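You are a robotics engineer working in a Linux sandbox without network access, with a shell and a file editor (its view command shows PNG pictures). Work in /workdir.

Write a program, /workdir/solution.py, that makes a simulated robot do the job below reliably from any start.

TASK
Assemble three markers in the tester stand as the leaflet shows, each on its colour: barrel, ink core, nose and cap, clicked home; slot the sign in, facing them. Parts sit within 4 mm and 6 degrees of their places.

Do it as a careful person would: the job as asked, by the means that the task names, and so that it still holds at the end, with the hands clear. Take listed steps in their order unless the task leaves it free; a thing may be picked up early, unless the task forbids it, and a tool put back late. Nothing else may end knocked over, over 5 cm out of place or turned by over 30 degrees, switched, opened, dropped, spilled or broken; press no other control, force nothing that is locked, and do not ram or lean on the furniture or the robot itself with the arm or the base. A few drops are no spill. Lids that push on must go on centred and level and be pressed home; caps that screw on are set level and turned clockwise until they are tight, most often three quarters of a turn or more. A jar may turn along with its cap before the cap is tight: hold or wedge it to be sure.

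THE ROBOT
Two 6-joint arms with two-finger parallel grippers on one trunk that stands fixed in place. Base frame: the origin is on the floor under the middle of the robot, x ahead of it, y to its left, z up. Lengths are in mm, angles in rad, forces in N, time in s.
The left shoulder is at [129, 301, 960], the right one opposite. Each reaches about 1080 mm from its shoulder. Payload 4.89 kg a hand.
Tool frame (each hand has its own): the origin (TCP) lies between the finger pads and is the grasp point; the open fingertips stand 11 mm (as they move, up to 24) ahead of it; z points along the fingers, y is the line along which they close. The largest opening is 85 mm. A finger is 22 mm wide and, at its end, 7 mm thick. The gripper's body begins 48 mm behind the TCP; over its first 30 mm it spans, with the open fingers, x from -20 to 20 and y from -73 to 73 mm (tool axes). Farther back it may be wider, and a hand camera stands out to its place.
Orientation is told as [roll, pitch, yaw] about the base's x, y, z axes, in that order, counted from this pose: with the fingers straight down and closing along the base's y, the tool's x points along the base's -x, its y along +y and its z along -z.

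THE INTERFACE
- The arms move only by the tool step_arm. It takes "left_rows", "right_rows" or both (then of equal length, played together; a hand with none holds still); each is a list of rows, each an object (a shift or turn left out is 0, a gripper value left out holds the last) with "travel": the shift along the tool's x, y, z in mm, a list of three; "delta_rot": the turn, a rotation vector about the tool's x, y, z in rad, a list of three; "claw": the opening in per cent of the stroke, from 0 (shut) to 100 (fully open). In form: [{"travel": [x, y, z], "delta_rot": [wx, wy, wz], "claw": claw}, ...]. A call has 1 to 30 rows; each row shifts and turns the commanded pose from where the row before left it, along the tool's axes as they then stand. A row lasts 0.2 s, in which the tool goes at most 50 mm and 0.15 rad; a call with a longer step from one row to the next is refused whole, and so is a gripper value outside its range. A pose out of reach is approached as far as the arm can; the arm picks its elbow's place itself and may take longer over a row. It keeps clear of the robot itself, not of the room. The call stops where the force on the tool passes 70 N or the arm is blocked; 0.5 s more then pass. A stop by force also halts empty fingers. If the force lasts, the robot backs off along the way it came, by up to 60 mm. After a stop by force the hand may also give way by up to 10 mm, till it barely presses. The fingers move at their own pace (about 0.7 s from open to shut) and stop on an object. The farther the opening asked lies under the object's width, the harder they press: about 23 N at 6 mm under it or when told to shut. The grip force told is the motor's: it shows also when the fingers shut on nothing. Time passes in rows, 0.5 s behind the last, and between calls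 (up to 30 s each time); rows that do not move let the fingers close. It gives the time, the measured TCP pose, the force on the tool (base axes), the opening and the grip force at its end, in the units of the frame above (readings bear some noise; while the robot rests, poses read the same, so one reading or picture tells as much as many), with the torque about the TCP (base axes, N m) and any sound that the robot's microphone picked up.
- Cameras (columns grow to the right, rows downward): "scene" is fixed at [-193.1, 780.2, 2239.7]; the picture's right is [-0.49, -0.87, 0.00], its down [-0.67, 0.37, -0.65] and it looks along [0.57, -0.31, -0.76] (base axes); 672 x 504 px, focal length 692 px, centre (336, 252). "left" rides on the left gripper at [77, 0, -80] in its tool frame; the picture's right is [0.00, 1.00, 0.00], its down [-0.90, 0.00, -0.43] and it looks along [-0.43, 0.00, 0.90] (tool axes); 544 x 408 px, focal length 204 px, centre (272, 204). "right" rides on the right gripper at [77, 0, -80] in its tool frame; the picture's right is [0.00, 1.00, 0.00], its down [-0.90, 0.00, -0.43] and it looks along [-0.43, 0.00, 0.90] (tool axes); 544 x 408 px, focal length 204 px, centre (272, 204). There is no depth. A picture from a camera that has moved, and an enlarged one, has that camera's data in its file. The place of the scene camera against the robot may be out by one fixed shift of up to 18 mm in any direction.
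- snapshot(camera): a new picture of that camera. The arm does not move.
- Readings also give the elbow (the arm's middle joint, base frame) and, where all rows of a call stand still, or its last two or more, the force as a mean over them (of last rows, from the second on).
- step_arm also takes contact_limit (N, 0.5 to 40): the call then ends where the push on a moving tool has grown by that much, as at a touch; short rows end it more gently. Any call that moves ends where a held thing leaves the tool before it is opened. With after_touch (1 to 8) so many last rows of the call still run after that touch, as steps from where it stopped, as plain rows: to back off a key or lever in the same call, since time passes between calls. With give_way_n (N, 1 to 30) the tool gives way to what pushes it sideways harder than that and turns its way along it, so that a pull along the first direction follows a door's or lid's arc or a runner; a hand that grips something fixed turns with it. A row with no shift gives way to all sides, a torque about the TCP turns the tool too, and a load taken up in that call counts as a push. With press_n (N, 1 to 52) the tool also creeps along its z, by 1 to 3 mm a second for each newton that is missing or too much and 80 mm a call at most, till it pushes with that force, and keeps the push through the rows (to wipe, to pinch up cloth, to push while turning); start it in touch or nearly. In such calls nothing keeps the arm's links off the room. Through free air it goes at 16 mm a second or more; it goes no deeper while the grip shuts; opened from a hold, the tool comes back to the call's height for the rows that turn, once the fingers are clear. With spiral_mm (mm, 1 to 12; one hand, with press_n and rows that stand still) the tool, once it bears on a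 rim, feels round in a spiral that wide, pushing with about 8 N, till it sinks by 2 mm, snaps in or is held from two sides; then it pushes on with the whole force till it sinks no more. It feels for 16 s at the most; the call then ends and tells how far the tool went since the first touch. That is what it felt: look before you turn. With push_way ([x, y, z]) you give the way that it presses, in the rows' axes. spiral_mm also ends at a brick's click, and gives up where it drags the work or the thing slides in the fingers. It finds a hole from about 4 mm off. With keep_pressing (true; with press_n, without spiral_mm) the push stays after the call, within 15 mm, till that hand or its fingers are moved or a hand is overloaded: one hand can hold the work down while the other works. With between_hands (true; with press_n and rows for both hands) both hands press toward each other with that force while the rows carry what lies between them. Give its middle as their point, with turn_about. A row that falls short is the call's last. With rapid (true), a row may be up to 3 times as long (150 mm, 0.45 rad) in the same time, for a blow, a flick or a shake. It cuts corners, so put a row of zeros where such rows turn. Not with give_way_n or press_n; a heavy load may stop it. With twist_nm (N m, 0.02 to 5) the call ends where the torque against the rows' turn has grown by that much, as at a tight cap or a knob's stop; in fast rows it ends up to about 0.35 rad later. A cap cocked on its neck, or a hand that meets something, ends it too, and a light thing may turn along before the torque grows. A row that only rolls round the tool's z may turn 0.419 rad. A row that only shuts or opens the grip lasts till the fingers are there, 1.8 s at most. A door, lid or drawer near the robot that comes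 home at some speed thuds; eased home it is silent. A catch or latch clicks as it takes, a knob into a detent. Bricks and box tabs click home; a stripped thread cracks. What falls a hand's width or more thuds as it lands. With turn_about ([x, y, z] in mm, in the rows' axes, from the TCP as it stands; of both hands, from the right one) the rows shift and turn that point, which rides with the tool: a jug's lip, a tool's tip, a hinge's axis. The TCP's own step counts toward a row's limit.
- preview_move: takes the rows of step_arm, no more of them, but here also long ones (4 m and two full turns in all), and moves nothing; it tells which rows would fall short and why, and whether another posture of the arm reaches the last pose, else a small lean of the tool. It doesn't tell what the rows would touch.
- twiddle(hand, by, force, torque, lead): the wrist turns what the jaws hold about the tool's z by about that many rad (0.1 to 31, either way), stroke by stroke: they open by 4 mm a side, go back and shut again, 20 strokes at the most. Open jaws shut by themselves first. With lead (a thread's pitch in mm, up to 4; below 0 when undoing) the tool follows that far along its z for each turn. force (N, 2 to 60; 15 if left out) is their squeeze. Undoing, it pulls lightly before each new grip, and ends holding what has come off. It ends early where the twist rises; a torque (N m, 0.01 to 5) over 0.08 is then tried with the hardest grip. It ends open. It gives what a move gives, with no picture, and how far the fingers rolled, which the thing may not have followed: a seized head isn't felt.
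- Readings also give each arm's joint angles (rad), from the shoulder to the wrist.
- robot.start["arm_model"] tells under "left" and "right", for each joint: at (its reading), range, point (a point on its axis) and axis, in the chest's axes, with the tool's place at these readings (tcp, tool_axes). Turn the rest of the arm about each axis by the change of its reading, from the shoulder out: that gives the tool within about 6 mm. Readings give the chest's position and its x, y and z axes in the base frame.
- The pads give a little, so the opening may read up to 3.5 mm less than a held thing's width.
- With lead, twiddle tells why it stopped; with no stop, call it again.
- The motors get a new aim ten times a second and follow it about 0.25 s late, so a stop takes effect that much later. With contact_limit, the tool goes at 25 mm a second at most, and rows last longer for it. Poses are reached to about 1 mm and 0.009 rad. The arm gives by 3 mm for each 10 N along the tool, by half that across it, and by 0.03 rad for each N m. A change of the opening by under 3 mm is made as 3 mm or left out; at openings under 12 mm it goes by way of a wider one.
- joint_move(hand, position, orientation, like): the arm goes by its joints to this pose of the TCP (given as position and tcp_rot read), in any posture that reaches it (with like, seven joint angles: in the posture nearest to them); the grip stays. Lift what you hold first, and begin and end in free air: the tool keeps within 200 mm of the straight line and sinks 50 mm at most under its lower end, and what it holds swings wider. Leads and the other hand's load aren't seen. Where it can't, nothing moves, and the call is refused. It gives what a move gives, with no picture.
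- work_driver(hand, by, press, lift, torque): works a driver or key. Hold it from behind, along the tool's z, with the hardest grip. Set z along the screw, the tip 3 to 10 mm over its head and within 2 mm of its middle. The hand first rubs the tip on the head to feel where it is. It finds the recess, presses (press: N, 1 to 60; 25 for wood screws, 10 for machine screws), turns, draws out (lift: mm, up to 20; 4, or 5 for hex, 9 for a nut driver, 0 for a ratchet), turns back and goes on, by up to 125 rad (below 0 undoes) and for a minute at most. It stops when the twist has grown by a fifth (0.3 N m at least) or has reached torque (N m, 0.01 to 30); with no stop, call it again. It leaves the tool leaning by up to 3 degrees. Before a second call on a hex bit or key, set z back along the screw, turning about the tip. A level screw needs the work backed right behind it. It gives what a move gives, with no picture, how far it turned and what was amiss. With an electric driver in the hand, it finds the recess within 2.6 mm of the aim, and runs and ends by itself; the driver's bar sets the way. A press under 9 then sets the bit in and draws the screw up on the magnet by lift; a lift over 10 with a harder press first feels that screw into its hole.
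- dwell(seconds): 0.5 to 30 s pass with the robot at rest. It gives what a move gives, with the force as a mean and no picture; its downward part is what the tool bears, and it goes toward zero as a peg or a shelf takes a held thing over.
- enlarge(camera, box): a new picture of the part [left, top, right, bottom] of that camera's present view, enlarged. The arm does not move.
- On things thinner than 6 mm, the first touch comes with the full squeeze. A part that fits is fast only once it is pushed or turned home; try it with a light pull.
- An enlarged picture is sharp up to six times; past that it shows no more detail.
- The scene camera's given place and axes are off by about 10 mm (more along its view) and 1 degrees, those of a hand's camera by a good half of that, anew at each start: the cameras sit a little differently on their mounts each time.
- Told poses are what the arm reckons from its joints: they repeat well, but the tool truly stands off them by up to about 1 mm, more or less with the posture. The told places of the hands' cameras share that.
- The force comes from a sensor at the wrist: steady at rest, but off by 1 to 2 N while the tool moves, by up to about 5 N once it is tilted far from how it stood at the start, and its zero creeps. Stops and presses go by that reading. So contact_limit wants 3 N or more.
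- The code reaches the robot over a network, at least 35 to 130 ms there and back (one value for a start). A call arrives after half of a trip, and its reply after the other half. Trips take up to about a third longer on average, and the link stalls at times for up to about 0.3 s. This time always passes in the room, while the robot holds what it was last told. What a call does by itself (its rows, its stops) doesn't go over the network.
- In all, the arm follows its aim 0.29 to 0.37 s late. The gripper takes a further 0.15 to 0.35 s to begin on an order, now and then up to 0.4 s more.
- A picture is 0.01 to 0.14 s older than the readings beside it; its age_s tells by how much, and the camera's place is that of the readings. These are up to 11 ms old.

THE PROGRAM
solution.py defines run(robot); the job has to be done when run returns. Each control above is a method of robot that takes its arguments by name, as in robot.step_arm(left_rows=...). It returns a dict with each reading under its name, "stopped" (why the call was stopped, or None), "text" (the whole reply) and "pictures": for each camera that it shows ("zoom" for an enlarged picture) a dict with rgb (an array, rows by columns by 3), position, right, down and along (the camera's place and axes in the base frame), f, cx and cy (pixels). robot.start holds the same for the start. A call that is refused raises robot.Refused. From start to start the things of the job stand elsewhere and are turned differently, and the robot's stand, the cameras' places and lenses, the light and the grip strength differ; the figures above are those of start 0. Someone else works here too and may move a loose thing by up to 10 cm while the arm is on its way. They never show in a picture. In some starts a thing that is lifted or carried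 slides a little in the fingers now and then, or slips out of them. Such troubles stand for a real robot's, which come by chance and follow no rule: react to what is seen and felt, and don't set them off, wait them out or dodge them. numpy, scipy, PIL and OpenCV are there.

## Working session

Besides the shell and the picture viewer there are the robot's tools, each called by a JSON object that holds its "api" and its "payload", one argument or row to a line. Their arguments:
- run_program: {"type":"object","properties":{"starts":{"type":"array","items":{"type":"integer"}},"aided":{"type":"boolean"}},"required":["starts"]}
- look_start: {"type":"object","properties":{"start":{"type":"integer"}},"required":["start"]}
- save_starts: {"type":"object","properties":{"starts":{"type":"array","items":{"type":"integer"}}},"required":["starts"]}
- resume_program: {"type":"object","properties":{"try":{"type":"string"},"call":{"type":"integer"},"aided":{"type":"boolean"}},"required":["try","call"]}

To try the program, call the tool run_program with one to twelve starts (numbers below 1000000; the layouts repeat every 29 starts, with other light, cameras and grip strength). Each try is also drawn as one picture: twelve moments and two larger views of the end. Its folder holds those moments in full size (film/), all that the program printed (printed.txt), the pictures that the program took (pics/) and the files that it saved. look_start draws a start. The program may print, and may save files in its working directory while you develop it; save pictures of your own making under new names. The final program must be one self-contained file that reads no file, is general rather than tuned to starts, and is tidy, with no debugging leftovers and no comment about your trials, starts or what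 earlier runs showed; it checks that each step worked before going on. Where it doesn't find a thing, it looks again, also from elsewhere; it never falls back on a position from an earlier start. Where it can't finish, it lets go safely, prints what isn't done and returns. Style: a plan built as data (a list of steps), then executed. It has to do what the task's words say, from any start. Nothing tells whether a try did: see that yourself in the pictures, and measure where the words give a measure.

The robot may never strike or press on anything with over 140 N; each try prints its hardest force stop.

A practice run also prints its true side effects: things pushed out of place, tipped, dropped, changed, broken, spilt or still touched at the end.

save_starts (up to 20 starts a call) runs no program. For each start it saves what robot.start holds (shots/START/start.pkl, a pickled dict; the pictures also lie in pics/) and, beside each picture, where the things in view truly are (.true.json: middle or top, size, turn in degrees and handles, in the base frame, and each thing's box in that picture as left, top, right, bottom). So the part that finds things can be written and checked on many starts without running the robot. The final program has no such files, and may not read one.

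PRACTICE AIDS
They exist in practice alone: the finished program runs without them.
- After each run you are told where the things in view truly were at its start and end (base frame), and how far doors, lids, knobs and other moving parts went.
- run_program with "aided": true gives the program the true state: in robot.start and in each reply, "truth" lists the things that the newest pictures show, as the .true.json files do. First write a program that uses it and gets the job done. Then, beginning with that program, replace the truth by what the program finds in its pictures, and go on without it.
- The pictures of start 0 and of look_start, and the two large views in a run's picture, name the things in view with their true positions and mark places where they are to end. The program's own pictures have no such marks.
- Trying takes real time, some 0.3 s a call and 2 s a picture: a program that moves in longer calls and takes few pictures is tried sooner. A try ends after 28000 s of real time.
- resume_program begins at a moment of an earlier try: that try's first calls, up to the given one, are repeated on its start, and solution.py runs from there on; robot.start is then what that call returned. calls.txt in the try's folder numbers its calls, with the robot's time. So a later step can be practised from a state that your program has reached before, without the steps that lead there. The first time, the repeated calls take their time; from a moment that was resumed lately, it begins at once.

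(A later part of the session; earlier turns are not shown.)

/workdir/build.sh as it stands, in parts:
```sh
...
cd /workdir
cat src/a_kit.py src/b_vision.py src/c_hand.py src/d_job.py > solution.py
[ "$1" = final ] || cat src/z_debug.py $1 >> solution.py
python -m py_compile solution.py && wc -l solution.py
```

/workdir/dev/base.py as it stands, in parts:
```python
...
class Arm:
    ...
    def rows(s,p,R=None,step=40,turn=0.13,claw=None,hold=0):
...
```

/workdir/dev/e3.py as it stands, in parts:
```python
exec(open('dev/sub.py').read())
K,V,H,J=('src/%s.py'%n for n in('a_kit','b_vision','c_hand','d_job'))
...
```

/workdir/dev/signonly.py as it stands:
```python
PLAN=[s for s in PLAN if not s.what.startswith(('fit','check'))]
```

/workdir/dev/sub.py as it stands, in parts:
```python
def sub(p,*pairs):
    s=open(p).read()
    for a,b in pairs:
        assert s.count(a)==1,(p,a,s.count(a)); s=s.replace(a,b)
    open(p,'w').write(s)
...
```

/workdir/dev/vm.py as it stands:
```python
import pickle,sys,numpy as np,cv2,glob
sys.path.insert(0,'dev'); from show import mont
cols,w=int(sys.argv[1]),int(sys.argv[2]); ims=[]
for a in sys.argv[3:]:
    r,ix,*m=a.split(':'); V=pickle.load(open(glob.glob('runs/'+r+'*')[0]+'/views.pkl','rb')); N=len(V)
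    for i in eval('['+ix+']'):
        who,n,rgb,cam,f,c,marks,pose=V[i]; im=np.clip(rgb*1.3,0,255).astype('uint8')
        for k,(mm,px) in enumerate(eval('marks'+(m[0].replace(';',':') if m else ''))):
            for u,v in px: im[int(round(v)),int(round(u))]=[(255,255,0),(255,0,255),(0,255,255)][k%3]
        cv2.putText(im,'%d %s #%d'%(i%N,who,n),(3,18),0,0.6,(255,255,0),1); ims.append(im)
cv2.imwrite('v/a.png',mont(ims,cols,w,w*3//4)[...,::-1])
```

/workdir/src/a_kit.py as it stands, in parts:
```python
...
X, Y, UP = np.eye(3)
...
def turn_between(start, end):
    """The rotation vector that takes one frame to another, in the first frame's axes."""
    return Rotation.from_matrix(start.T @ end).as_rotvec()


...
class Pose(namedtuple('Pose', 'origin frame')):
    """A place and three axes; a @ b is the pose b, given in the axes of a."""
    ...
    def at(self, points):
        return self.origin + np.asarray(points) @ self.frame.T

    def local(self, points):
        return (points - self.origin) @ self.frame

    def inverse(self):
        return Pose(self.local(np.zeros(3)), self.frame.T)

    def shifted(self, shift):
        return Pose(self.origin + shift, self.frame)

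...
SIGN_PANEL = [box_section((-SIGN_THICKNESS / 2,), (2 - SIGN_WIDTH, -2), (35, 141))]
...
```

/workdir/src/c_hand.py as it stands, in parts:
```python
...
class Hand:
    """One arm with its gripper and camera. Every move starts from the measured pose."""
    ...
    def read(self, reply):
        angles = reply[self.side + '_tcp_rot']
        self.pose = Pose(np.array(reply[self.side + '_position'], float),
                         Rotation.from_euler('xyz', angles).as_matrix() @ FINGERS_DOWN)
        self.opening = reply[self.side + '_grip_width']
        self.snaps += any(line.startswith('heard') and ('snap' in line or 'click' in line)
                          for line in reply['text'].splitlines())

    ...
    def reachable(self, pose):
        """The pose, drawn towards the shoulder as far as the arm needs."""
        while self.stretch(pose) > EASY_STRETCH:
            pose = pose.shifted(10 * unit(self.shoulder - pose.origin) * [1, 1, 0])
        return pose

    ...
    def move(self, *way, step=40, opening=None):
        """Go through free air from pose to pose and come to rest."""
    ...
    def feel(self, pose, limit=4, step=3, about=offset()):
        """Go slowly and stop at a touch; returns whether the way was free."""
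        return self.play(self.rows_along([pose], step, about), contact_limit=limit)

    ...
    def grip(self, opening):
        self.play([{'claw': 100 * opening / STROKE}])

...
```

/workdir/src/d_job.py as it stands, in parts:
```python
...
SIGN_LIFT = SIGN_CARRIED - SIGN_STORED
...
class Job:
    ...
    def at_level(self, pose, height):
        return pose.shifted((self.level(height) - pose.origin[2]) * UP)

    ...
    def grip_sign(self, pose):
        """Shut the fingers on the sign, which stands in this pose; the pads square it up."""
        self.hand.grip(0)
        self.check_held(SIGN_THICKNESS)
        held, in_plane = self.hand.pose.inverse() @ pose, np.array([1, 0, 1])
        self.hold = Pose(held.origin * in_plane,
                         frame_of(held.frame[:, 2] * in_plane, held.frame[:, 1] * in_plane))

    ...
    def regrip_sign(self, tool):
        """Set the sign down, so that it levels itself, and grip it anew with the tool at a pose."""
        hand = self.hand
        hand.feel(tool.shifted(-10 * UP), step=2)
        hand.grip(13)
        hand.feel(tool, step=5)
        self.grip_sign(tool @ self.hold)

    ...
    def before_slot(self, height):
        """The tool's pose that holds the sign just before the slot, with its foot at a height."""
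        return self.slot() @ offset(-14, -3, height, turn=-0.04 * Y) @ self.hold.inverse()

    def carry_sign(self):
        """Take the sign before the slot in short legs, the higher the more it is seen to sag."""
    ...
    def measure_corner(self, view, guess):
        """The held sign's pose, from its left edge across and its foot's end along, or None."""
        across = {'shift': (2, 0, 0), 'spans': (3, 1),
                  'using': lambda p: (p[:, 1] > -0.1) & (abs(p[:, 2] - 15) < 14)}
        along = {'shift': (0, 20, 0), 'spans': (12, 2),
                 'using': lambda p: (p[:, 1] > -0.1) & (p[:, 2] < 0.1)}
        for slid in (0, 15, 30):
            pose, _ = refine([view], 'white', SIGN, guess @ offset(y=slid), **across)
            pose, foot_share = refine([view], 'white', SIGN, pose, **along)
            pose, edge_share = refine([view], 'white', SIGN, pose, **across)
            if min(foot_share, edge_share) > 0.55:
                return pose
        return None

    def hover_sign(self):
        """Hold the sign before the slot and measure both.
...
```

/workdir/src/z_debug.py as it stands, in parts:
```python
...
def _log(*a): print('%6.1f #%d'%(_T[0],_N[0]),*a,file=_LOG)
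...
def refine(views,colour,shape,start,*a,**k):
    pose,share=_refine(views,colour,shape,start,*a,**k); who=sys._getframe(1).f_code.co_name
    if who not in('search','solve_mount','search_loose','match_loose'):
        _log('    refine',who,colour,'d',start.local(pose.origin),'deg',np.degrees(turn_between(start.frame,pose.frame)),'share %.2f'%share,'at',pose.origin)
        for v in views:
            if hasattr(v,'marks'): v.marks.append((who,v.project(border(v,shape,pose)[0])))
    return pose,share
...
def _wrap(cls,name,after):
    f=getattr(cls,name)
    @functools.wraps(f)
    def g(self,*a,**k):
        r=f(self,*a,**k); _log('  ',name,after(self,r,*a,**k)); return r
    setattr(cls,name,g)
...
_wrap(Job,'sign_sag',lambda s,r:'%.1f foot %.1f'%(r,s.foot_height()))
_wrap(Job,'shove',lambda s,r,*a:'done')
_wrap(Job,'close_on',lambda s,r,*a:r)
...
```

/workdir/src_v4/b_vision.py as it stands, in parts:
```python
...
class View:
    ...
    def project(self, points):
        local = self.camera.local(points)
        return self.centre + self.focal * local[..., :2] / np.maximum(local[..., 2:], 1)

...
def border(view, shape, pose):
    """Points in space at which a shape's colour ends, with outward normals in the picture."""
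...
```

View /workdir/v/a.png

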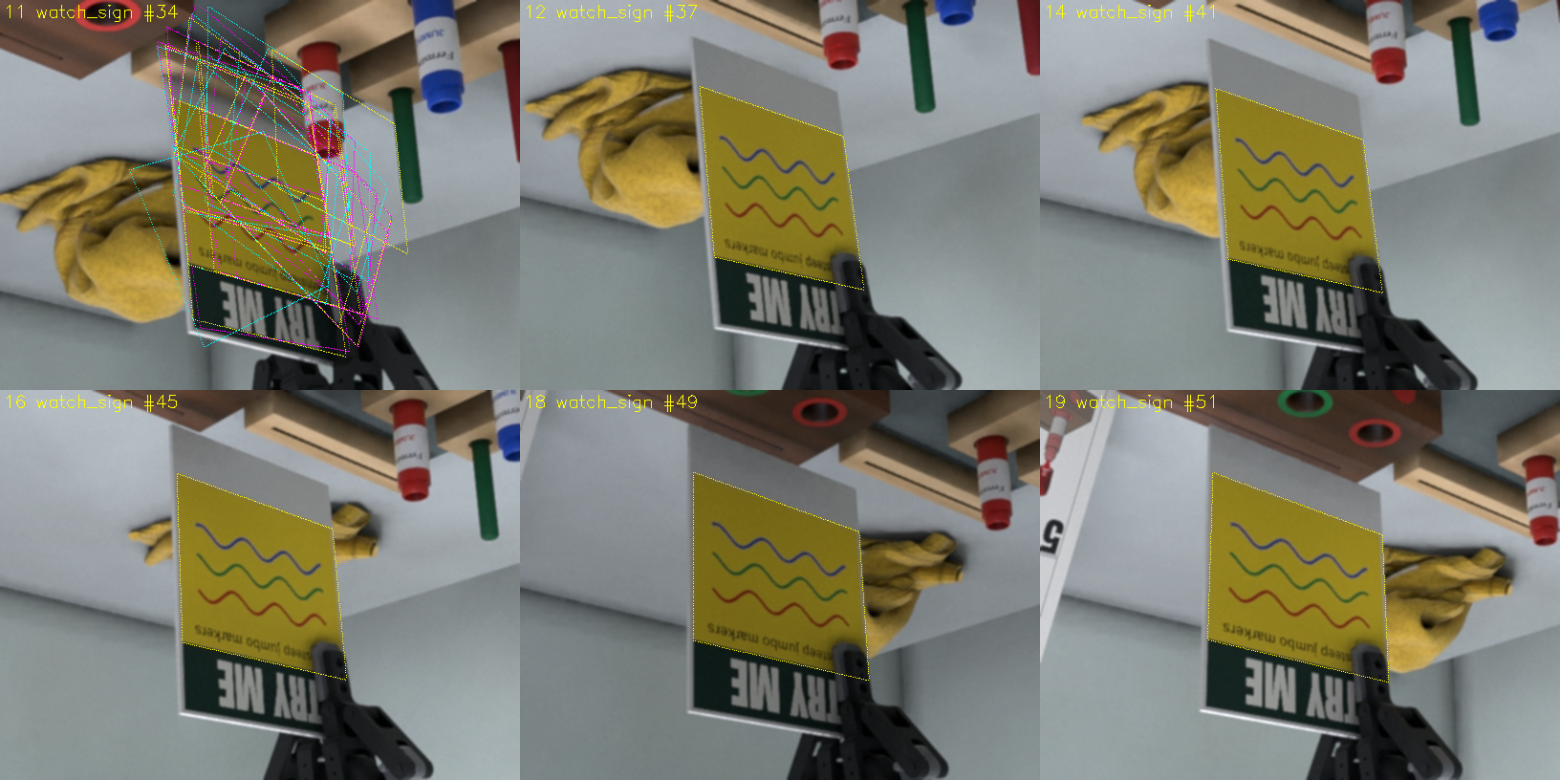

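```bash
cd /workdir && sed -n '/regrip_sign done/,$p' runs/032_start55/log.txt | cut -c1-150; grep -h 'sign_sag' runs/032_start110/log.txt | tr '\n' ';'; grep -n 'look.*hover_sign' runs/032_start55/log.txt; python dev/vm.py 2 700 "032_start55:20,21"
```

```text
  76.5 #54    regrip_sign done
  76.5 #55       TRUTH tester sign [879.0, 242.0, 896.0] 2 -90.0
  77.8 #55    feel True err [ 0.46 -0.11  0.  ] F [-0.2  0.7  0. ] w 2.8
  77.8 #56    look 21 hover_sign
  77.8 #56     refine hover_sign black d [ 0.33  0.75 -0.  ] deg [-0.  0.  0.] share 1.00 at [896.88 321.36 794.  ]
  77.8 #56     refine measure_corner white d [ 0.  0. -0.] deg [-0.  0.  0.] share 0.54 at [883.47 317.63 806.05]
  77.8 #56     refine measure_corner white d [ 0.   -5.21  0.  ] deg [-0.  0.  0.] share 1.00 at [883.49 312.42 806.04]
  77.8 #56     refine measure_corner white d [ 0.06  0.   -0.  ] deg [-0. -0.  0.] share 1.00 at [883.55 312.42 806.04]
  77.8 #57       TRUTH tester sign [894.0, 254.0, 889.0] 3 -90.0
  84.3 #61    settle err [-0.35 -0.27 -0.54] deg [ 0.02  0.03 -0.28] stretch 753
  84.3 #62       TRUTH tester sign [894.0, 254.0, 884.0] 3 -90.0
  85.5 #62    feel True err [ 0.35  1.26 -0.14] F [-0.1  0.6  0.8] w 2.8
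  86.4 #63    feel True err [-0.25 -0.64  1.06] F [0.2 0.4 0.1] w 2.8
  86.4 #64       TRUTH tester sign [895.0, 251.0, 879.0] 1 -90.0
  87.8 #64    feel True err [0.04 0.04 0.12] F [-0.1  0.6  0.6] w 2.8
  87.8 #65       TRUTH tester sign [895.0, 251.0, 854.0] 1 -90.0
  91.1 #65    feel True err [ 0.24 -0.06  1.12] F [0.  0.6 2.5] w 2.8
  91.1 #65    lower_sign True foot -30.4
  92.3 #66    grip 25 w 24.8 f 0.0
 103.5 #71    look 22 measure_sign
 106.0 #73    look 23 measure_sign
 106.0 #73     refine measure_sign yellow d [ 0.26  0.56 -1.13] deg [ 0.04 -0.73 -0.06] share 1.00 at [896.81 321.16 762.87]
  61.4 #37    sign_sag 0.1 foot 9.8;  61.4 #38    sign_sag 0.1 foot 9.8;  64.9 #41    sign_sag 0.5 foot 11.7;  67.1 #43    sign_sag 0.8 foot 12.6;  69.2 #45    sign_sag 1.8 foot 11.9;  71.4 #47    sign_sag 1.8 foot 12.1;  73.5 #49    sign_sag 2.2 foot 12.7;  75.7 #51    sign_sag 2.8 foot 14.1;70:  71.1 #50    look 20 hover_sign
84:  77.8 #56    look 21 hover_sign
```

View /workdir/v/a.png

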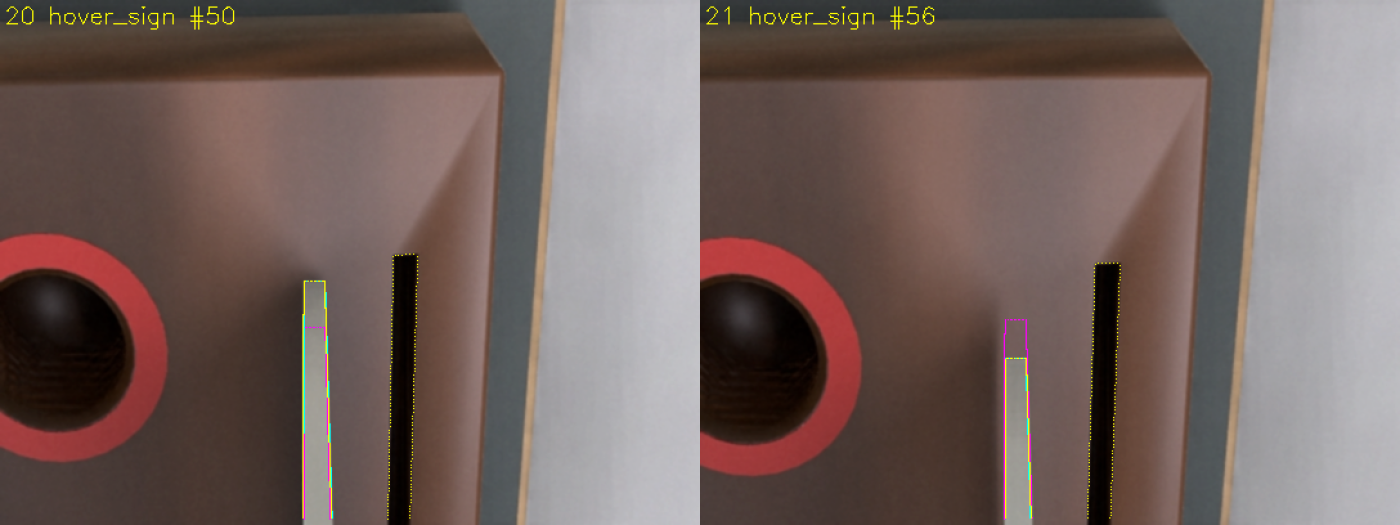

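```bash
cd /workdir && python - <<'EOF'
exec(open('dev/sub.py').read())
sub('src/d_job.py',("for slid in (0, 15, 30):","for slid in (0, 15, -15, 30):"))
sub('src/z_debug.py',("'search_loose','match_loose'):","'search_loose','match_loose','watch_sign'):"),
("_wrap(Job,'shove'","""_bf=best_first
def best_first(s):
    r=_bf(s); f=sys._getframe(1)
    if f.f_code.co_name=='watch_sign':
        g=f.f_locals['guess']; v=f.f_locals['view']; p=r[0][1]; far=[x for x,q in r if np.linalg.norm(q.origin-p.origin)>5]
        v.marks.append(('w',v.project(border(v,SIGN_PANEL,p)[0])))
        _log('    refine watch yellow d',g.local(p.origin),'roll %.1f'%np.degrees(turn_between(g.frame,p.frame)[0]),'share %.2f'%r[0][0],'rival %.2f'%max(far+[0]),'n',len(r),'centre',p.at((0,-70,91)))
    return r
_wrap(Job,'shove'"""))
EOF
cat > dev/sslip.py <<'EOF'
# ---- dev: let the sign slip on purpose, several times a run ----
import random
_rng=random.Random(int(time.time()*1000)); _ARM=[None]; _splay=Hand.play; TRIALS=5
def _sp(self,rows,**o):
    if _ARM[0] is not None and self.side=='left' and self.opening<6:
        for i,r in enumerate(rows):
            _ARM[0]-=np.linalg.norm(r.get('travel',[0,0,0]))
            if _ARM[0]<0:
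                _ARM[0]=None; n=_rng.choice([2,2,3]); rows=[dict(r) for r in rows]
                while len(rows)<i+n+4: rows.append({'travel':[0,0,0]})
                rows[i]['claw']=14; rows[i+n]['claw']=0
                _log('=== SLIP row',i,'of',len(rows),'n',n,'at',self.pose.origin); ok=_splay(self,rows,**o)
                if self.opening>5: _splay(self,[{'claw':0}])
                return ok
    return _splay(self,rows,**o)
Hand.play=_sp
_pw=Job.post_watch; _LEFT=[TRIALS]; _FIRST=[1]
def _p(self,pose):
    _pw(self,pose)
    if _FIRST[0]: _FIRST[0]=0; _ARM[0]=_rng.uniform(0,50)
Job.post_watch=_p
_ins=Job.insert_sign
def _i(self):
    while _LEFT[0]:
        _LEFT[0]-=1
        slot,slid=self.hover_sign()
        if slid:
            self.regrip_sign(self.at_level(self.hand.pose @ self.hold, 0) @ self.hold.inverse()); slot,_=self.hover_sign()
        p=self.hand.pose@self.hold
        _log('=== READY slid',slid,'believed',p.at((0,-70,91)),'true',_TRUTH['tester sign']['centre'],_TRUTH['tester sign']['tilt'],'hold',self.hold.inverse().origin)
        if abs(self.hold.inverse().origin[1]+20)>6:
            self.hand.feel(self.before_slot(-3),step=2); self.hand.grip(13); st=self.at_level(self.hand.pose@self.hold,0); g=Pose(np.array([0,-20,147.]),self.hold.inverse().frame)
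            self.hand.move(st@g); self.grip_sign(st); self.hand.move(self.before_slot(12))
        back=self.hand.reachable(self.taken_at.shifted((SIGN_LIFT+1)*UP)) if 0 else Pose(self.taken_at.origin+[-3.6,0,SIGN_LIFT+1],self.taken_at.frame)
        self.hand.move(self.hand.pose.shifted(4*UP),back,step=20)
        _ARM[0]=_rng.uniform(0,200); _log('=== ARM',_ARM[0]); self.carry_sign(); _ARM[0]=None
    if _FIRST[0]==0:
        _FIRST[0]=None
        slot,slid=self.hover_sign()
        if slid: self.regrip_sign(self.at_level(self.hand.pose @ self.hold, 0) @ self.hold.inverse()); self.hover_sign()
        _ARM[0]=_rng.uniform(0,50); _log('=== ARM lowering',_ARM[0])
    _ins(self); _ARM[0]=None
Job.insert_sign=_i
EOF
./build.sh "dev/sslip.py dev/signonly.py"
```

```text
1631 solution.py
```

{"api": "run_program", "payload": {
  "starts": [106,110,55,19],
  "aided": true
}}

```text
start 106: the program ran to its end; ended at 490 s after 356 calls; force stops 0; side effects: none; picture: runs/033_start106/film.png
truly, at the start (base frame, mm): red marker barrel middle [870.0, 450.0, 796.0], turned -90.0 degrees; red ink core middle [795.0, 530.0, 800.0], turned -90.0 degrees; green marker barrel middle [720.0, 450.0, 796.0], turned -90.0 degrees; green ink core middle [870.0, 530.0, 800.0], turned -90.0 degrees; blue marker barrel middle [795.0, 450.0, 796.0], turned -90.0 degrees; blue ink core middle [720.0, 530.0, 800.0], turned -90.0 degrees; tester sign middle [946.0, 477.0, 844.0], turned -90.0 degrees; red marker nose middle [870.0, 50.0, 783.0], turned -90.0 degrees; red jumbo cap middle [720.0, -30.0, 782.0], turned -90.0 degrees; green marker nose middle [795.0, 50.0, 783.0], turned -90.0 degrees; green jumbo cap middle [870.0, -30.0, 782.0], turned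 -90.0 degrees; blue marker nose middle [720.0, 50.0, 783.0], turned -90.0 degrees; blue jumbo cap middle [795.0, -30.0, 782.0], turned -90.0 degrees; marker kit board middle [835.0, 250.0, 757.0], turned -90.0 degrees
truly, at the end (base frame, mm): red marker barrel middle [869.0, 455.0, 797.0], turned -90.0 degrees; red ink core middle [795.0, 530.0, 800.0], turned -90.0 degrees; green marker barrel middle [720.0, 450.0, 796.0], turned -90.0 degrees; green ink core middle [870.0, 530.0, 800.0], turned -90.0 degrees; blue marker barrel middle [794.0, 455.0, 797.0], turned -90.0 degrees; blue ink core middle [720.0, 530.0, 800.0], turned -90.0 degrees; tester sign middle [837.0, 397.0, 795.0], turned -90.0 degrees; red marker nose middle [870.0, 50.0, 783.0], turned -90.0 degrees; red jumbo cap middle [720.0, -30.0, 782.0], turned -90.0 degrees; green marker nose middle [795.0, 50.0, 783.0], turned -90.0 degrees; green jumbo cap middle [870.0, -30.0, 782.0], turned -90.0 degrees; blue marker nose middle [720.0, 50.0, 783.0], turned -90.0 degrees; blue jumbo cap middle [795.0, -30.0, 782.0], turned -90.0 degrees; marker kit board middle [835.0, 250.0, 757.0], turned -90.0 degrees; tester stand middle [906.0, 248.0, 771.0], turned -90.0 degrees
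Could not slot the sign in: it does not go into the slot.
Not done: slot the sign in.

start 110: the program ran to its end; ended at 327 s after 238 calls; force stops 0; side effects: none; picture: runs/033_start110/film.png
truly, at the start (base frame, mm): red marker barrel middle [870.0, 500.0, 796.0], turned -90.0 degrees; red ink core middle [795.0, 580.0, 800.0], turned -90.0 degrees; green marker barrel middle [720.0, 500.0, 796.0], turned -90.0 degrees; green ink core middle [870.0, 580.0, 800.0], turned -90.0 degrees; blue marker barrel middle [795.0, 500.0, 796.0], turned -90.0 degrees; blue ink core middle [720.0, 580.0, 800.0], turned -90.0 degrees; tester sign middle [946.0, 527.0, 844.0], turned -90.0 degrees; red marker nose middle [870.0, 100.0, 783.0], turned -90.0 degrees; red jumbo cap middle [720.0, 20.0, 782.0], turned -90.0 degrees; green marker nose middle [795.0, 100.0, 783.0], turned -90.0 degrees; green jumbo cap middle [870.0, 20.0, 782.0], turned -90.0 degrees; blue marker nose middle [720.0, 100.0, 783.0], turned -90.0 degrees; blue jumbo cap middle [795.0, 20.0, 782.0], turned -90.0 degrees; marker kit board middle [835.0, 300.0, 757.0], turned -90.0 degrees
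truly, at the end (base frame, mm): red marker barrel middle [870.0, 500.0, 796.0], turned -90.0 degrees; red ink core middle [795.0, 580.0, 800.0], turned -90.0 degrees; green marker barrel middle [720.0, 500.0, 796.0], turned -90.0 degrees; green ink core middle [870.0, 580.0, 800.0], turned -90.0 degrees; blue marker barrel middle [795.0, 500.0, 796.0], turned -90.0 degrees; blue ink core middle [720.0, 580.0, 800.0], turned -90.0 degrees; tester sign middle [944.0, 301.0, 854.0], turned -90.0 degrees; red marker nose middle [870.0, 100.0, 783.0], turned -90.0 degrees; red jumbo cap middle [720.0, 20.0, 782.0], turned -90.0 degrees; green marker nose middle [795.0, 100.0, 783.0], turned -90.0 degrees; green jumbo cap middle [870.0, 20.0, 782.0], turned -90.0 degrees; blue marker nose middle [720.0, 100.0, 783.0], turned -90.0 degrees; blue jumbo cap middle [795.0, 20.0, 782.0], turned -90.0 degrees; marker kit board middle [835.0, 300.0, 757.0], turned -90.0 degrees; tester stand middle [913.0, 300.0, 771.0], turned -90.0 degrees
All steps done.

start 55: the program ran to its end; ended at 434 s after 333 calls; force stops 0; side effects: none; picture: runs/033_start55/film.png
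truly, at the start (base frame, mm): red marker barrel middle [820.0, 450.0, 796.0], turned -90.0 degrees; red ink core middle [745.0, 530.0, 800.0], turned -90.0 degrees; green marker barrel middle [670.0, 450.0, 796.0], turned -90.0 degrees; green ink core middle [820.0, 530.0, 800.0], turned -90.0 degrees; blue marker barrel middle [745.0, 450.0, 796.0], turned -90.0 degrees; blue ink core middle [670.0, 530.0, 800.0], turned -90.0 degrees; tester sign middle [896.0, 477.0, 844.0], turned -90.0 degrees; red marker nose middle [820.0, 50.0, 783.0], turned -90.0 degrees; red jumbo cap middle [670.0, -30.0, 782.0], turned -90.0 degrees; green marker nose middle [745.0, 50.0, 783.0], turned -90.0 degrees; green jumbo cap middle [820.0, -30.0, 782.0], turned -90.0 degrees; blue marker nose middle [670.0, 50.0, 783.0], turned -90.0 degrees; blue jumbo cap middle [745.0, -30.0, 782.0], turned -90.0 degrees; marker kit board middle [785.0, 250.0, 757.0], turned -90.0 degrees
truly, at the end (base frame, mm): red marker barrel middle [820.0, 450.0, 796.0], turned -90.0 degrees; red ink core middle [745.0, 530.0, 800.0], turned -90.0 degrees; green marker barrel middle [670.0, 450.0, 796.0], turned -90.0 degrees; green ink core middle [820.0, 530.0, 800.0], turned -90.0 degrees; blue marker barrel middle [745.0, 450.0, 796.0], turned -90.0 degrees; blue ink core middle [670.0, 530.0, 800.0], turned -90.0 degrees; tester sign middle [896.0, 502.0, 855.0], turned -89.0 degrees; red marker nose middle [820.0, 50.0, 783.0], turned -90.0 degrees; red jumbo cap middle [670.0, -30.0, 782.0], turned -90.0 degrees; green marker nose middle [745.0, 50.0, 783.0], turned -90.0 degrees; green jumbo cap middle [820.0, -30.0, 782.0], turned -90.0 degrees; blue marker nose middle [670.0, 50.0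, 783.0], turned -90.0 degrees; blue jumbo cap middle [745.0, -30.0, 782.0], turned -90.0 degrees; marker kit board middle [785.0, 250.0, 757.0], turned -90.0 degrees; tester stand middle [863.0, 250.0, 771.0], turned -90.0 degrees
Could not slot the sign in: it does not go into the slot.
Not done: slot the sign in.

start 19: the program ran to its end; ended at 295 s after 213 calls; force stops 0; side effects: none; picture: runs/033_start19/film.png
truly, at the start (base frame, mm): red marker barrel middle [870.0, 450.0, 796.0], turned -90.0 degrees; red ink core middle [795.0, 530.0, 800.0], turned -90.0 degrees; green marker barrel middle [720.0, 450.0, 796.0], turned -90.0 degrees; green ink core middle [870.0, 530.0, 800.0], turned -90.0 degrees; blue marker barrel middle [795.0, 450.0, 796.0], turned -90.0 degrees; blue ink core middle [720.0, 530.0, 800.0], turned -90.0 degrees; tester sign middle [946.0, 477.0, 844.0], turned -90.0 degrees; red marker nose middle [870.0, 50.0, 783.0], turned -90.0 degrees; red jumbo cap middle [720.0, -30.0, 782.0], turned -90.0 degrees; green marker nose middle [795.0, 50.0, 783.0], turned -90.0 degrees; green jumbo cap middle [870.0, -30.0, 782.0], turned -90.0 degrees; blue marker nose middle [720.0, 50.0, 783.0], turned -90.0 degrees; blue jumbo cap middle [795.0, -30.0, 782.0], turned -90.0 degrees
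truly, at the end (base frame, mm): red marker barrel middle [870.0, 450.0, 796.0], turned -90.0 degrees; red ink core middle [795.0, 530.0, 800.0], turned -90.0 degrees; green marker barrel middle [720.0, 450.0, 796.0], turned -90.0 degrees; green ink core middle [870.0, 530.0, 800.0], turned -90.0 degrees; blue marker barrel middle [795.0, 450.0, 796.0], turned -90.0 degrees; blue ink core middle [720.0, 530.0, 800.0], turned -90.0 degrees; tester sign middle [993.0, 559.0, 767.0], turned -5.0 degrees; red marker nose middle [870.0, 50.0, 783.0], turned -90.0 degrees; red jumbo cap middle [720.0, -30.0, 782.0], turned -90.0 degrees; green marker nose middle [795.0, 50.0, 783.0], turned -90.0 degrees; green jumbo cap middle [870.0, -30.0, 782.0], turned -90.0 degrees; blue marker nose middle [720.0, 50.0, 783.0], turned -90.0 degrees; blue jumbo cap middle [795.0, -30.0, 782.0], turned -90.0 degrees; marker kit board middle [835.0, 250.0, 757.0], turned -90.0 degrees; tester stand middle [913.0, 250.0, 771.0], turned -90.0 degrees
The sign slipped in the fingers.
Could not slot the sign in: it is nowhere to be seen standing.
Not done: slot the sign in.
```

```bash
cd /workdir && for s in 106 55 19 110; do echo == $s; grep -E '===|regrip|lower_sign|TEXT' runs/033_start$s/log.txt | cut -c1-190 | head -32; done
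```

```text
== 106
  58.2 #35 === SLIP row 5 of 11 n 2 at [943.  527.1 898.7]
  87.0 #58    regrip_sign done
  88.9 #60 === READY slid True believed [927.48 247.67 895.52] true [928.0, 243.0, 890.0] 4 hold [  0.02 -46.17 147.28]
 100.2 #66 === ARM 75.90252258169285
 104.6 #71 === SLIP row 1 of 7 n 2 at [935.7 459.2 953.8]
 127.0 #87    regrip_sign done
 128.9 #89 === READY slid True believed [927.92 249.7  895.84] true [928.0, 250.0, 896.0] 2 hold [  0.03 -46.   148.16]
 141.2 #95 === ARM 183.08055148413644
 153.6 #107 === SLIP row 2 of 8 n 2 at [928.3 356.2 952.9]
 165.8 #117    regrip_sign done
 167.3 #119 === READY slid True believed [928.67 244.6  894.91] true [929.0, 245.0, 895.0] 2 hold [  0.03 -27.58 147.36]
 179.3 #125 === ARM 84.4116573068578
 183.8 #130 === SLIP row 3 of 10 n 3 at [935.8 459.5 953.4]
 205.4 #146    regrip_sign done
 206.9 #148 === READY slid True believed [928.23 251.11 897.22] true [928.0, 252.0, 897.0] 2 hold [  0.01 -39.05 146.36]
 218.6 #154 === ARM 41.70398118020155
 220.8 #157 === SLIP row 1 of 7 n 2 at [936.8 492.5 953.1]
 244.0 #175    regrip_sign done
 246.1 #177 === READY slid True believed [928.13 241.46 896.24] true [928.0, 242.0, 896.0] 2 hold [  0.01 -43.42 146.65]
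 258.1 #183 === ARM 164.99211144271402
 266.9 #192 === SLIP row 5 of 11 n 2 at [930.7 389.9 953.8]
 282.7 #204    regrip_sign done
 284.4 #206 === ARM lowering 46.60398097775052
 296.2 #216 === SLIP row 3 of 14 n 2 at [943.4 282.7 935. ]
 300.6 #218    lower_sign False foot 11.9
 308.6 #224    regrip_sign done
 320.5 #233    lower_sign False foot 10.4
 328.0 #239    regrip_sign done
 341.9 #250    lower_sign False foot 11.0
 357.8 #262    lower_sign False foot 13.5
 365.0 #268    regrip_sign done
 376.6 #277    lower_sign False foot 11.5
== 55
  56.2 #35 === SLIP row 5 of 11 n 2 at [893.3 527.3 900.4]
  83.7 #58    regrip_sign done
  85.4 #60 === READY slid True believed [879.01 239.43 896.88] true [878.0, 239.0, 896.0] 2 hold [ -0.04 -31.   148.04]
  96.7 #66 === ARM 75.90252258169285
 101.0 #71 === SLIP row 1 of 7 n 2 at [885.  458.6 953.4]
 121.7 #89    regrip_sign done
 123.2 #91 === READY slid True believed [878.14 239.95 896.71] true [877.0, 239.0, 895.0] 2 hold [ -0.04 -22.52 146.88]
 127.1 #92 === ARM 183.08055148413644
 137.7 #103 === SLIP row 2 of 8 n 2 at [879.9 356.5 955.1]
 150.4 #113    regrip_sign done
 151.6 #115 === READY slid True believed [879.6  237.12 897.05] true [879.0, 237.0, 896.0] 2 hold [ -0.04 -19.53 146.6 ]
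 155.6 #116 === ARM 84.4116573068578
 161.3 #122 === SLIP row 1 of 8 n 3 at [885.8 458.  961. ]
 183.0 #138    regrip_sign done
 184.6 #140 === READY slid True believed [879.19 247.39 897.27] true [878.0, 247.0, 897.0] 2 hold [ -0.05 -38.84 146.51]
 195.6 #146 === ARM 41.70398118020155
 197.7 #149 === SLIP row 1 of 7 n 2 at [887.5 492.8 955. ]
 219.8 #167    regrip_sign done
 221.2 #169 === READY slid True believed [879.3  238.31 897.15] true [879.0, 237.0, 895.0] 2 hold [ -0.04 -23.74 147.05]
 225.2 #170 === ARM 164.99211144271402
 235.1 #180 === SLIP row 5 of 11 n 2 at [881.6 391.6 955.8]
 252.1 #192    regrip_sign done
 253.3 #194 === ARM lowering 46.60398097775052
 260.2 #200    regrip_sign done
 261.4 #202 === SLIP row 1 of 7 n 2 at [876.4 294.  953.4]
 268.3 #206    lower_sign False foot 11.8
 275.6 #212    regrip_sign done
 286.3 #221    lower_sign False foot 11.6
 293.5 #227    regrip_sign done
 304.2 #236    lower_sign False foot 11.7
 312.3 #242    regrip_sign done
 323.0 #251    lower_sign False foot 12.4
== 19
  54.4 #32 === SLIP row 0 of 9 n 3 at [942.2 527.  899.2]
  81.0 #55    regrip_sign done
  82.4 #57 === READY slid True believed [927.24 242.45 896.63] true [928.0, 242.0, 896.0] 2 hold [  0.17 -21.76 147.48]
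  86.2 #58 === ARM 89.96421329424822
  91.8 #64 === SLIP row 3 of 9 n 2 at [934.6 459.2 959.2]
 113.1 #80    regrip_sign done
 114.8 #82 === READY slid True believed [926.53 244.84 896.29] true [927.0, 245.0, 896.0] 2 hold [  0.15 -35.91 147.97]
 126.7 #88 === ARM 166.84395318392785
 135.7 #97 === SLIP row 6 of 13 n 3 at [930.2 390.1 952.9]
 152.3 #109    regrip_sign done
 154.0 #111 === READY slid True believed [926.92 244.62 897.12] true [927.0, 244.0, 896.0] 2 hold [  0.19 -31.21 146.35]
 165.6 #117 === ARM 145.23606266721376
 174.3 #126 === SLIP row 1 of 8 n 3 at [930.7 389.6 954.2]
 190.7 #138    regrip_sign done
 192.0 #140 === READY slid True believed [927.06 247.92 896.27] true [927.0, 298.0, 895.0] 2 hold [ -0.   -20.81 146.53]
 195.9 #141 === ARM 155.892663519771
 205.3 #150 === SLIP row 4 of 10 n 2 at [930.8 390.1 954.1]
== 110
  58.3 #35 === SLIP row 0 of 9 n 2 at [942.6 577.4 899. ]
  84.1 #58    regrip_sign done
  85.4 #60 === READY slid True believed [927.7  295.5  895.26] true [927.0, 296.0, 896.0] 2 hold [ -0.31 -20.33 147.15]
  89.1 #61 === ARM 44.17838059021233
  91.4 #64 === SLIP row 2 of 8 n 2 at [937.9 543.3 953.1]
 114.3 #82    regrip_sign done
 116.2 #84 === READY slid True believed [927.94 291.62 896.07] true [928.0, 291.0, 896.0] 2 hold [ -0.3  -39.32 147.04]
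 127.9 #90 === ARM 2.098299842405704
 127.9 #91 === SLIP row 0 of 7 n 2 at [939.5 577.8 953.2]
 153.1 #111    regrip_sign done
 154.9 #113 === READY slid True believed [927.83 291.25 895.93] true [928.0, 291.0, 896.0] 2 hold [ -0.3  -35.54 145.94]
 166.7 #119 === ARM 191.33012890927884
 177.5 #130 === SLIP row 4 of 11 n 3 at [928.6 408.9 954.1]
 191.6 #140    regrip_sign done
 193.7 #142 === READY slid True believed [927.67 295.29 895.65] true [927.0, 295.0, 895.0] 2 hold [ -0.3  -44.43 147.03]
 205.2 #148 === ARM 167.71539603066375
 214.1 #157 === SLIP row 6 of 13 n 3 at [931.1 442.7 953.5]
 230.1 #169    regrip_sign done
 231.8 #171 === READY slid True believed [928.08 295.09 896.27] true [928.0, 295.0, 896.0] 2 hold [ -0.3  -37.04 146.24]
 243.1 #177 === ARM 160.04879077991546
 253.2 #187 === SLIP row 4 of 11 n 3 at [930.9 443.3 955.1]
 270.3 #199    regrip_sign done
 272.0 #201 === ARM lowering 3.6688297412692252
 272.9 #203 === SLIP row 0 of 7 n 3 at [925.7 331.5 953.6]
 284.0 #210    lower_sign False foot 11.9
 291.2 #216    regrip_sign done
 306.7 #227    lower_sign True foot -30.0
```

```bash
cd /workdir && echo 19; awk '$1>163 && $1<215' runs/033_start19/log.txt | grep -v ' look \|measure_corner' | cut -c1-150 | head -70
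```

```text
19
 165.6 #117 === ARM 145.23606266721376
 165.6 #118     refine watch yellow d [-0.   -0.98 -2.01] roll -0.2 share 0.90 rival 0.00 n 1 centre [942.89 476.75 894.44]
 165.6 #118    sign_sag 1.8 foot 12.1
 165.6 #119       TRUTH tester sign [941.0, 442.0, 897.0] 4 -90.0
 167.7 #119    feel True err [ 0.32 -0.36  0.51] F [ 0.1  0.3 -0.1] w 2.9
 167.7 #120     refine watch yellow d [-0.   -0.2  -2.39] roll -0.2 share 0.87 rival 0.00 n 1 centre [941.54 442.9  895.19]
 167.7 #120    sign_sag 2.4 foot 12.8
 167.7 #121       TRUTH tester sign [938.0, 409.0, 897.0] 4 -90.0
 169.9 #121    feel True err [-0.42 -0.07  0.1 ] F [-0.1  0.4  0. ] w 2.9
 169.9 #122     refine watch yellow d [-0.   -0.79 -2.29] roll -0.2 share 0.81 rival 0.00 n 1 centre [938.26 408.77 895.39]
 169.9 #122    sign_sag 2.0 foot 13.3
 169.9 #123       TRUTH tester sign [936.0, 374.0, 898.0] 3 -90.0
 172.1 #123    feel True err [-0.11 -0.46  0.71] F [0.5 0.3 0.3] w 2.9
 172.1 #124     refine watch yellow d [-0.   -1.16 -2.29] roll -0.4 share 0.82 rival 0.00 n 1 centre [935.64 374.14 896.63]
 172.1 #124    sign_sag 2.3 foot 14.0
 172.1 #125       TRUTH tester sign [934.0, 340.0, 898.0] 3 -90.0
 174.3 #125    feel True err [-0.23 -0.26 -0.19] F [ 0.2  0.7 -0.1] w 2.9
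 174.3 #126     refine watch yellow d [-0.   -0.45 -1.91] roll -0.3 share 0.71 rival 0.00 n 1 centre [933.92 340.64 896.8 ]
 174.3 #126    sign_sag 1.9 foot 14.0
 174.3 #126 === SLIP row 1 of 8 n 3 at [930.7 389.6 954.2]
 174.3 #127       TRUTH tester sign [933.0, 375.0, 879.0] 14 -91.0
 176.5 #127    feel False err [0.4  6.05 1.6 ] F [ 0.2 -0.2  0.2] w 2.9
 176.5 #128     refine watch yellow d [ -0.     5.44 -27.62] roll -13.9 share 0.37 rival 0.26 n 48 centre [932.64 342.31 886.27]
 176.5 #128    sign_sag 15.0 foot 15.7
 176.5 #129       TRUTH tester sign [933.0, 375.0, 891.0] 14 -91.0
 178.7 #130       TRUTH tester sign [930.0, 341.0, 891.0] 14 -91.0
 180.8 #130    feel True err [-0.42  0.04  0.49] F [-0.1 -0.3 -0.5] w 2.9
 180.8 #131     refine watch yellow d [ -0.    -2.62 -25.72] roll -13.8 share 0.33 rival 0.25 n 48 centre [929.88 299.99 900.27]
 180.8 #131    sign_sag 15.0 foot 27.6
 180.8 #132       TRUTH tester sign [929.0, 312.0, 892.0] 11 -91.0
 183.5 #132    feel True err [ 0.4  -0.27  0.37] F [0.1 0.9 1.9] w 2.9
 184.6 #133    feel False err [-0.2  -0.27 14.07] F [ 0.4  0.3 -0.5] w 2.9
 184.6 #134     refine hover_sign black d [0.38 0.05 0.  ] deg [-0. -0. -0.] share 1.00 at [945.77 320.41 793.47]
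 186.0 #135    feel False err [ 0.2   0.1  35.75] F [0.5 0.1 1.1] w 2.9
 186.0 #136       TRUTH tester sign [926.0, 297.0, 884.0] 4 -90.0
 187.3 #136    grip 13 w 12.8 f 0.0
 189.2 #137    feel True err [ 0.    0.1  -0.35] F [ 0.4  0.3 -0.1] w 12.8
 189.2 #138       TRUTH tester sign [928.0, 297.0, 884.0] 2 -90.0
 190.7 #138    grip 0 w 2.9 f 19.6
 190.7 #138    regrip_sign done
 190.7 #139       TRUTH tester sign [927.0, 298.0, 895.0] 2 -90.0
 192.0 #139    feel True err [-0.62  0.83 -0.38] F [ 0.2  0.1 -0.5] w 2.9
 192.0 #140     refine hover_sign black d [0.15 0.28 0.  ] deg [-0. -0. -0.] share 1.00 at [945.54 320.65 793.47]
 192.0 #140 === READY slid True believed [927.06 247.92 896.27] true [927.0, 298.0, 895.0] 2 hold [ -0.   -20.81 146.53]
 192.0 #141       TRUTH tester sign [942.0, 527.0, 898.0] 4 -90.0
 195.9 #141 === ARM 155.892663519771
 195.9 #142     refine watch yellow d [ 0.   49.55 -1.57] roll 0.3 share 0.81 rival 0.34 n 17 centre [942.34 526.54 896.27]
 195.9 #142    sign_sag 2.2 foot 14.0
 195.9 #143       TRUTH tester sign [940.0, 493.0, 898.0] 4 -90.0
 198.2 #143    feel True err [-0.3   0.05  0.33] F [ 0.2  0.6 -0.8] w 2.9
 198.2 #144     refine watch yellow d [ 0.   50.19 -1.48] roll 0.4 share 0.81 rival 0.31 n 17 centre [940.15 493.09 896.62]
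 198.2 #144    sign_sag 2.4 foot 14.4
 198.2 #145       TRUTH tester sign [938.0, 459.0, 899.0] 4 -90.0
 200.6 #145    feel True err [ 0.25 -0.35  0.76] F [-0.3  0.1  0.3] w 2.9
 200.6 #146     refine watch yellow d [ 0.   50.29 -1.13] roll 0.5 share 0.83 rival 0.38 n 17 centre [938.13 458.47 897.69]
 200.6 #146    sign_sag 1.9 foot 15.0
 200.6 #147       TRUTH tester sign [936.0, 425.0, 899.0] 3 -90.0
 203.0 #147    feel True err [-0.09 -0.05 -0.09] F [ 0.6  0.2 -0.5] w 2.9
 203.0 #148     refine watch yellow d [ 0.   50.13 -1.14] roll 0.3 share 0.86 rival 0.36 n 17 centre [935.74 424.96 897.5 ]
 203.0 #148    sign_sag 1.7 foot 14.8
 203.0 #149       TRUTH tester sign [933.0, 391.0, 898.0] 3 -90.0
 205.3 #149    feel True err [ 0.08 -0.25 -0.17] F [ 0.2 -0.2  0.1] w 2.9
 205.3 #150     refine watch yellow d [ 0.   50.9  -1.25] roll 0.4 share 0.70 rival 0.38 n 17 centre [933.66 391.25 896.93]
 205.3 #150    sign_sag 2.1 foot 14.3
 205.3 #150 === SLIP row 4 of 10 n 2 at [930.8 390.1 954.1]
 205.3 #151       TRUTH tester sign [993.0, 559.0, 767.0] 91 -5.0
 208.3 #151    feel True err [-0.68 -0.55 -0.17] F [ 0.3  0.  -0.3] w 0.0
 209.2 #152    grip 0 w 0.0 f 20.2
 210.7 #153    grip 25 w 24.8 f 0.1
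```

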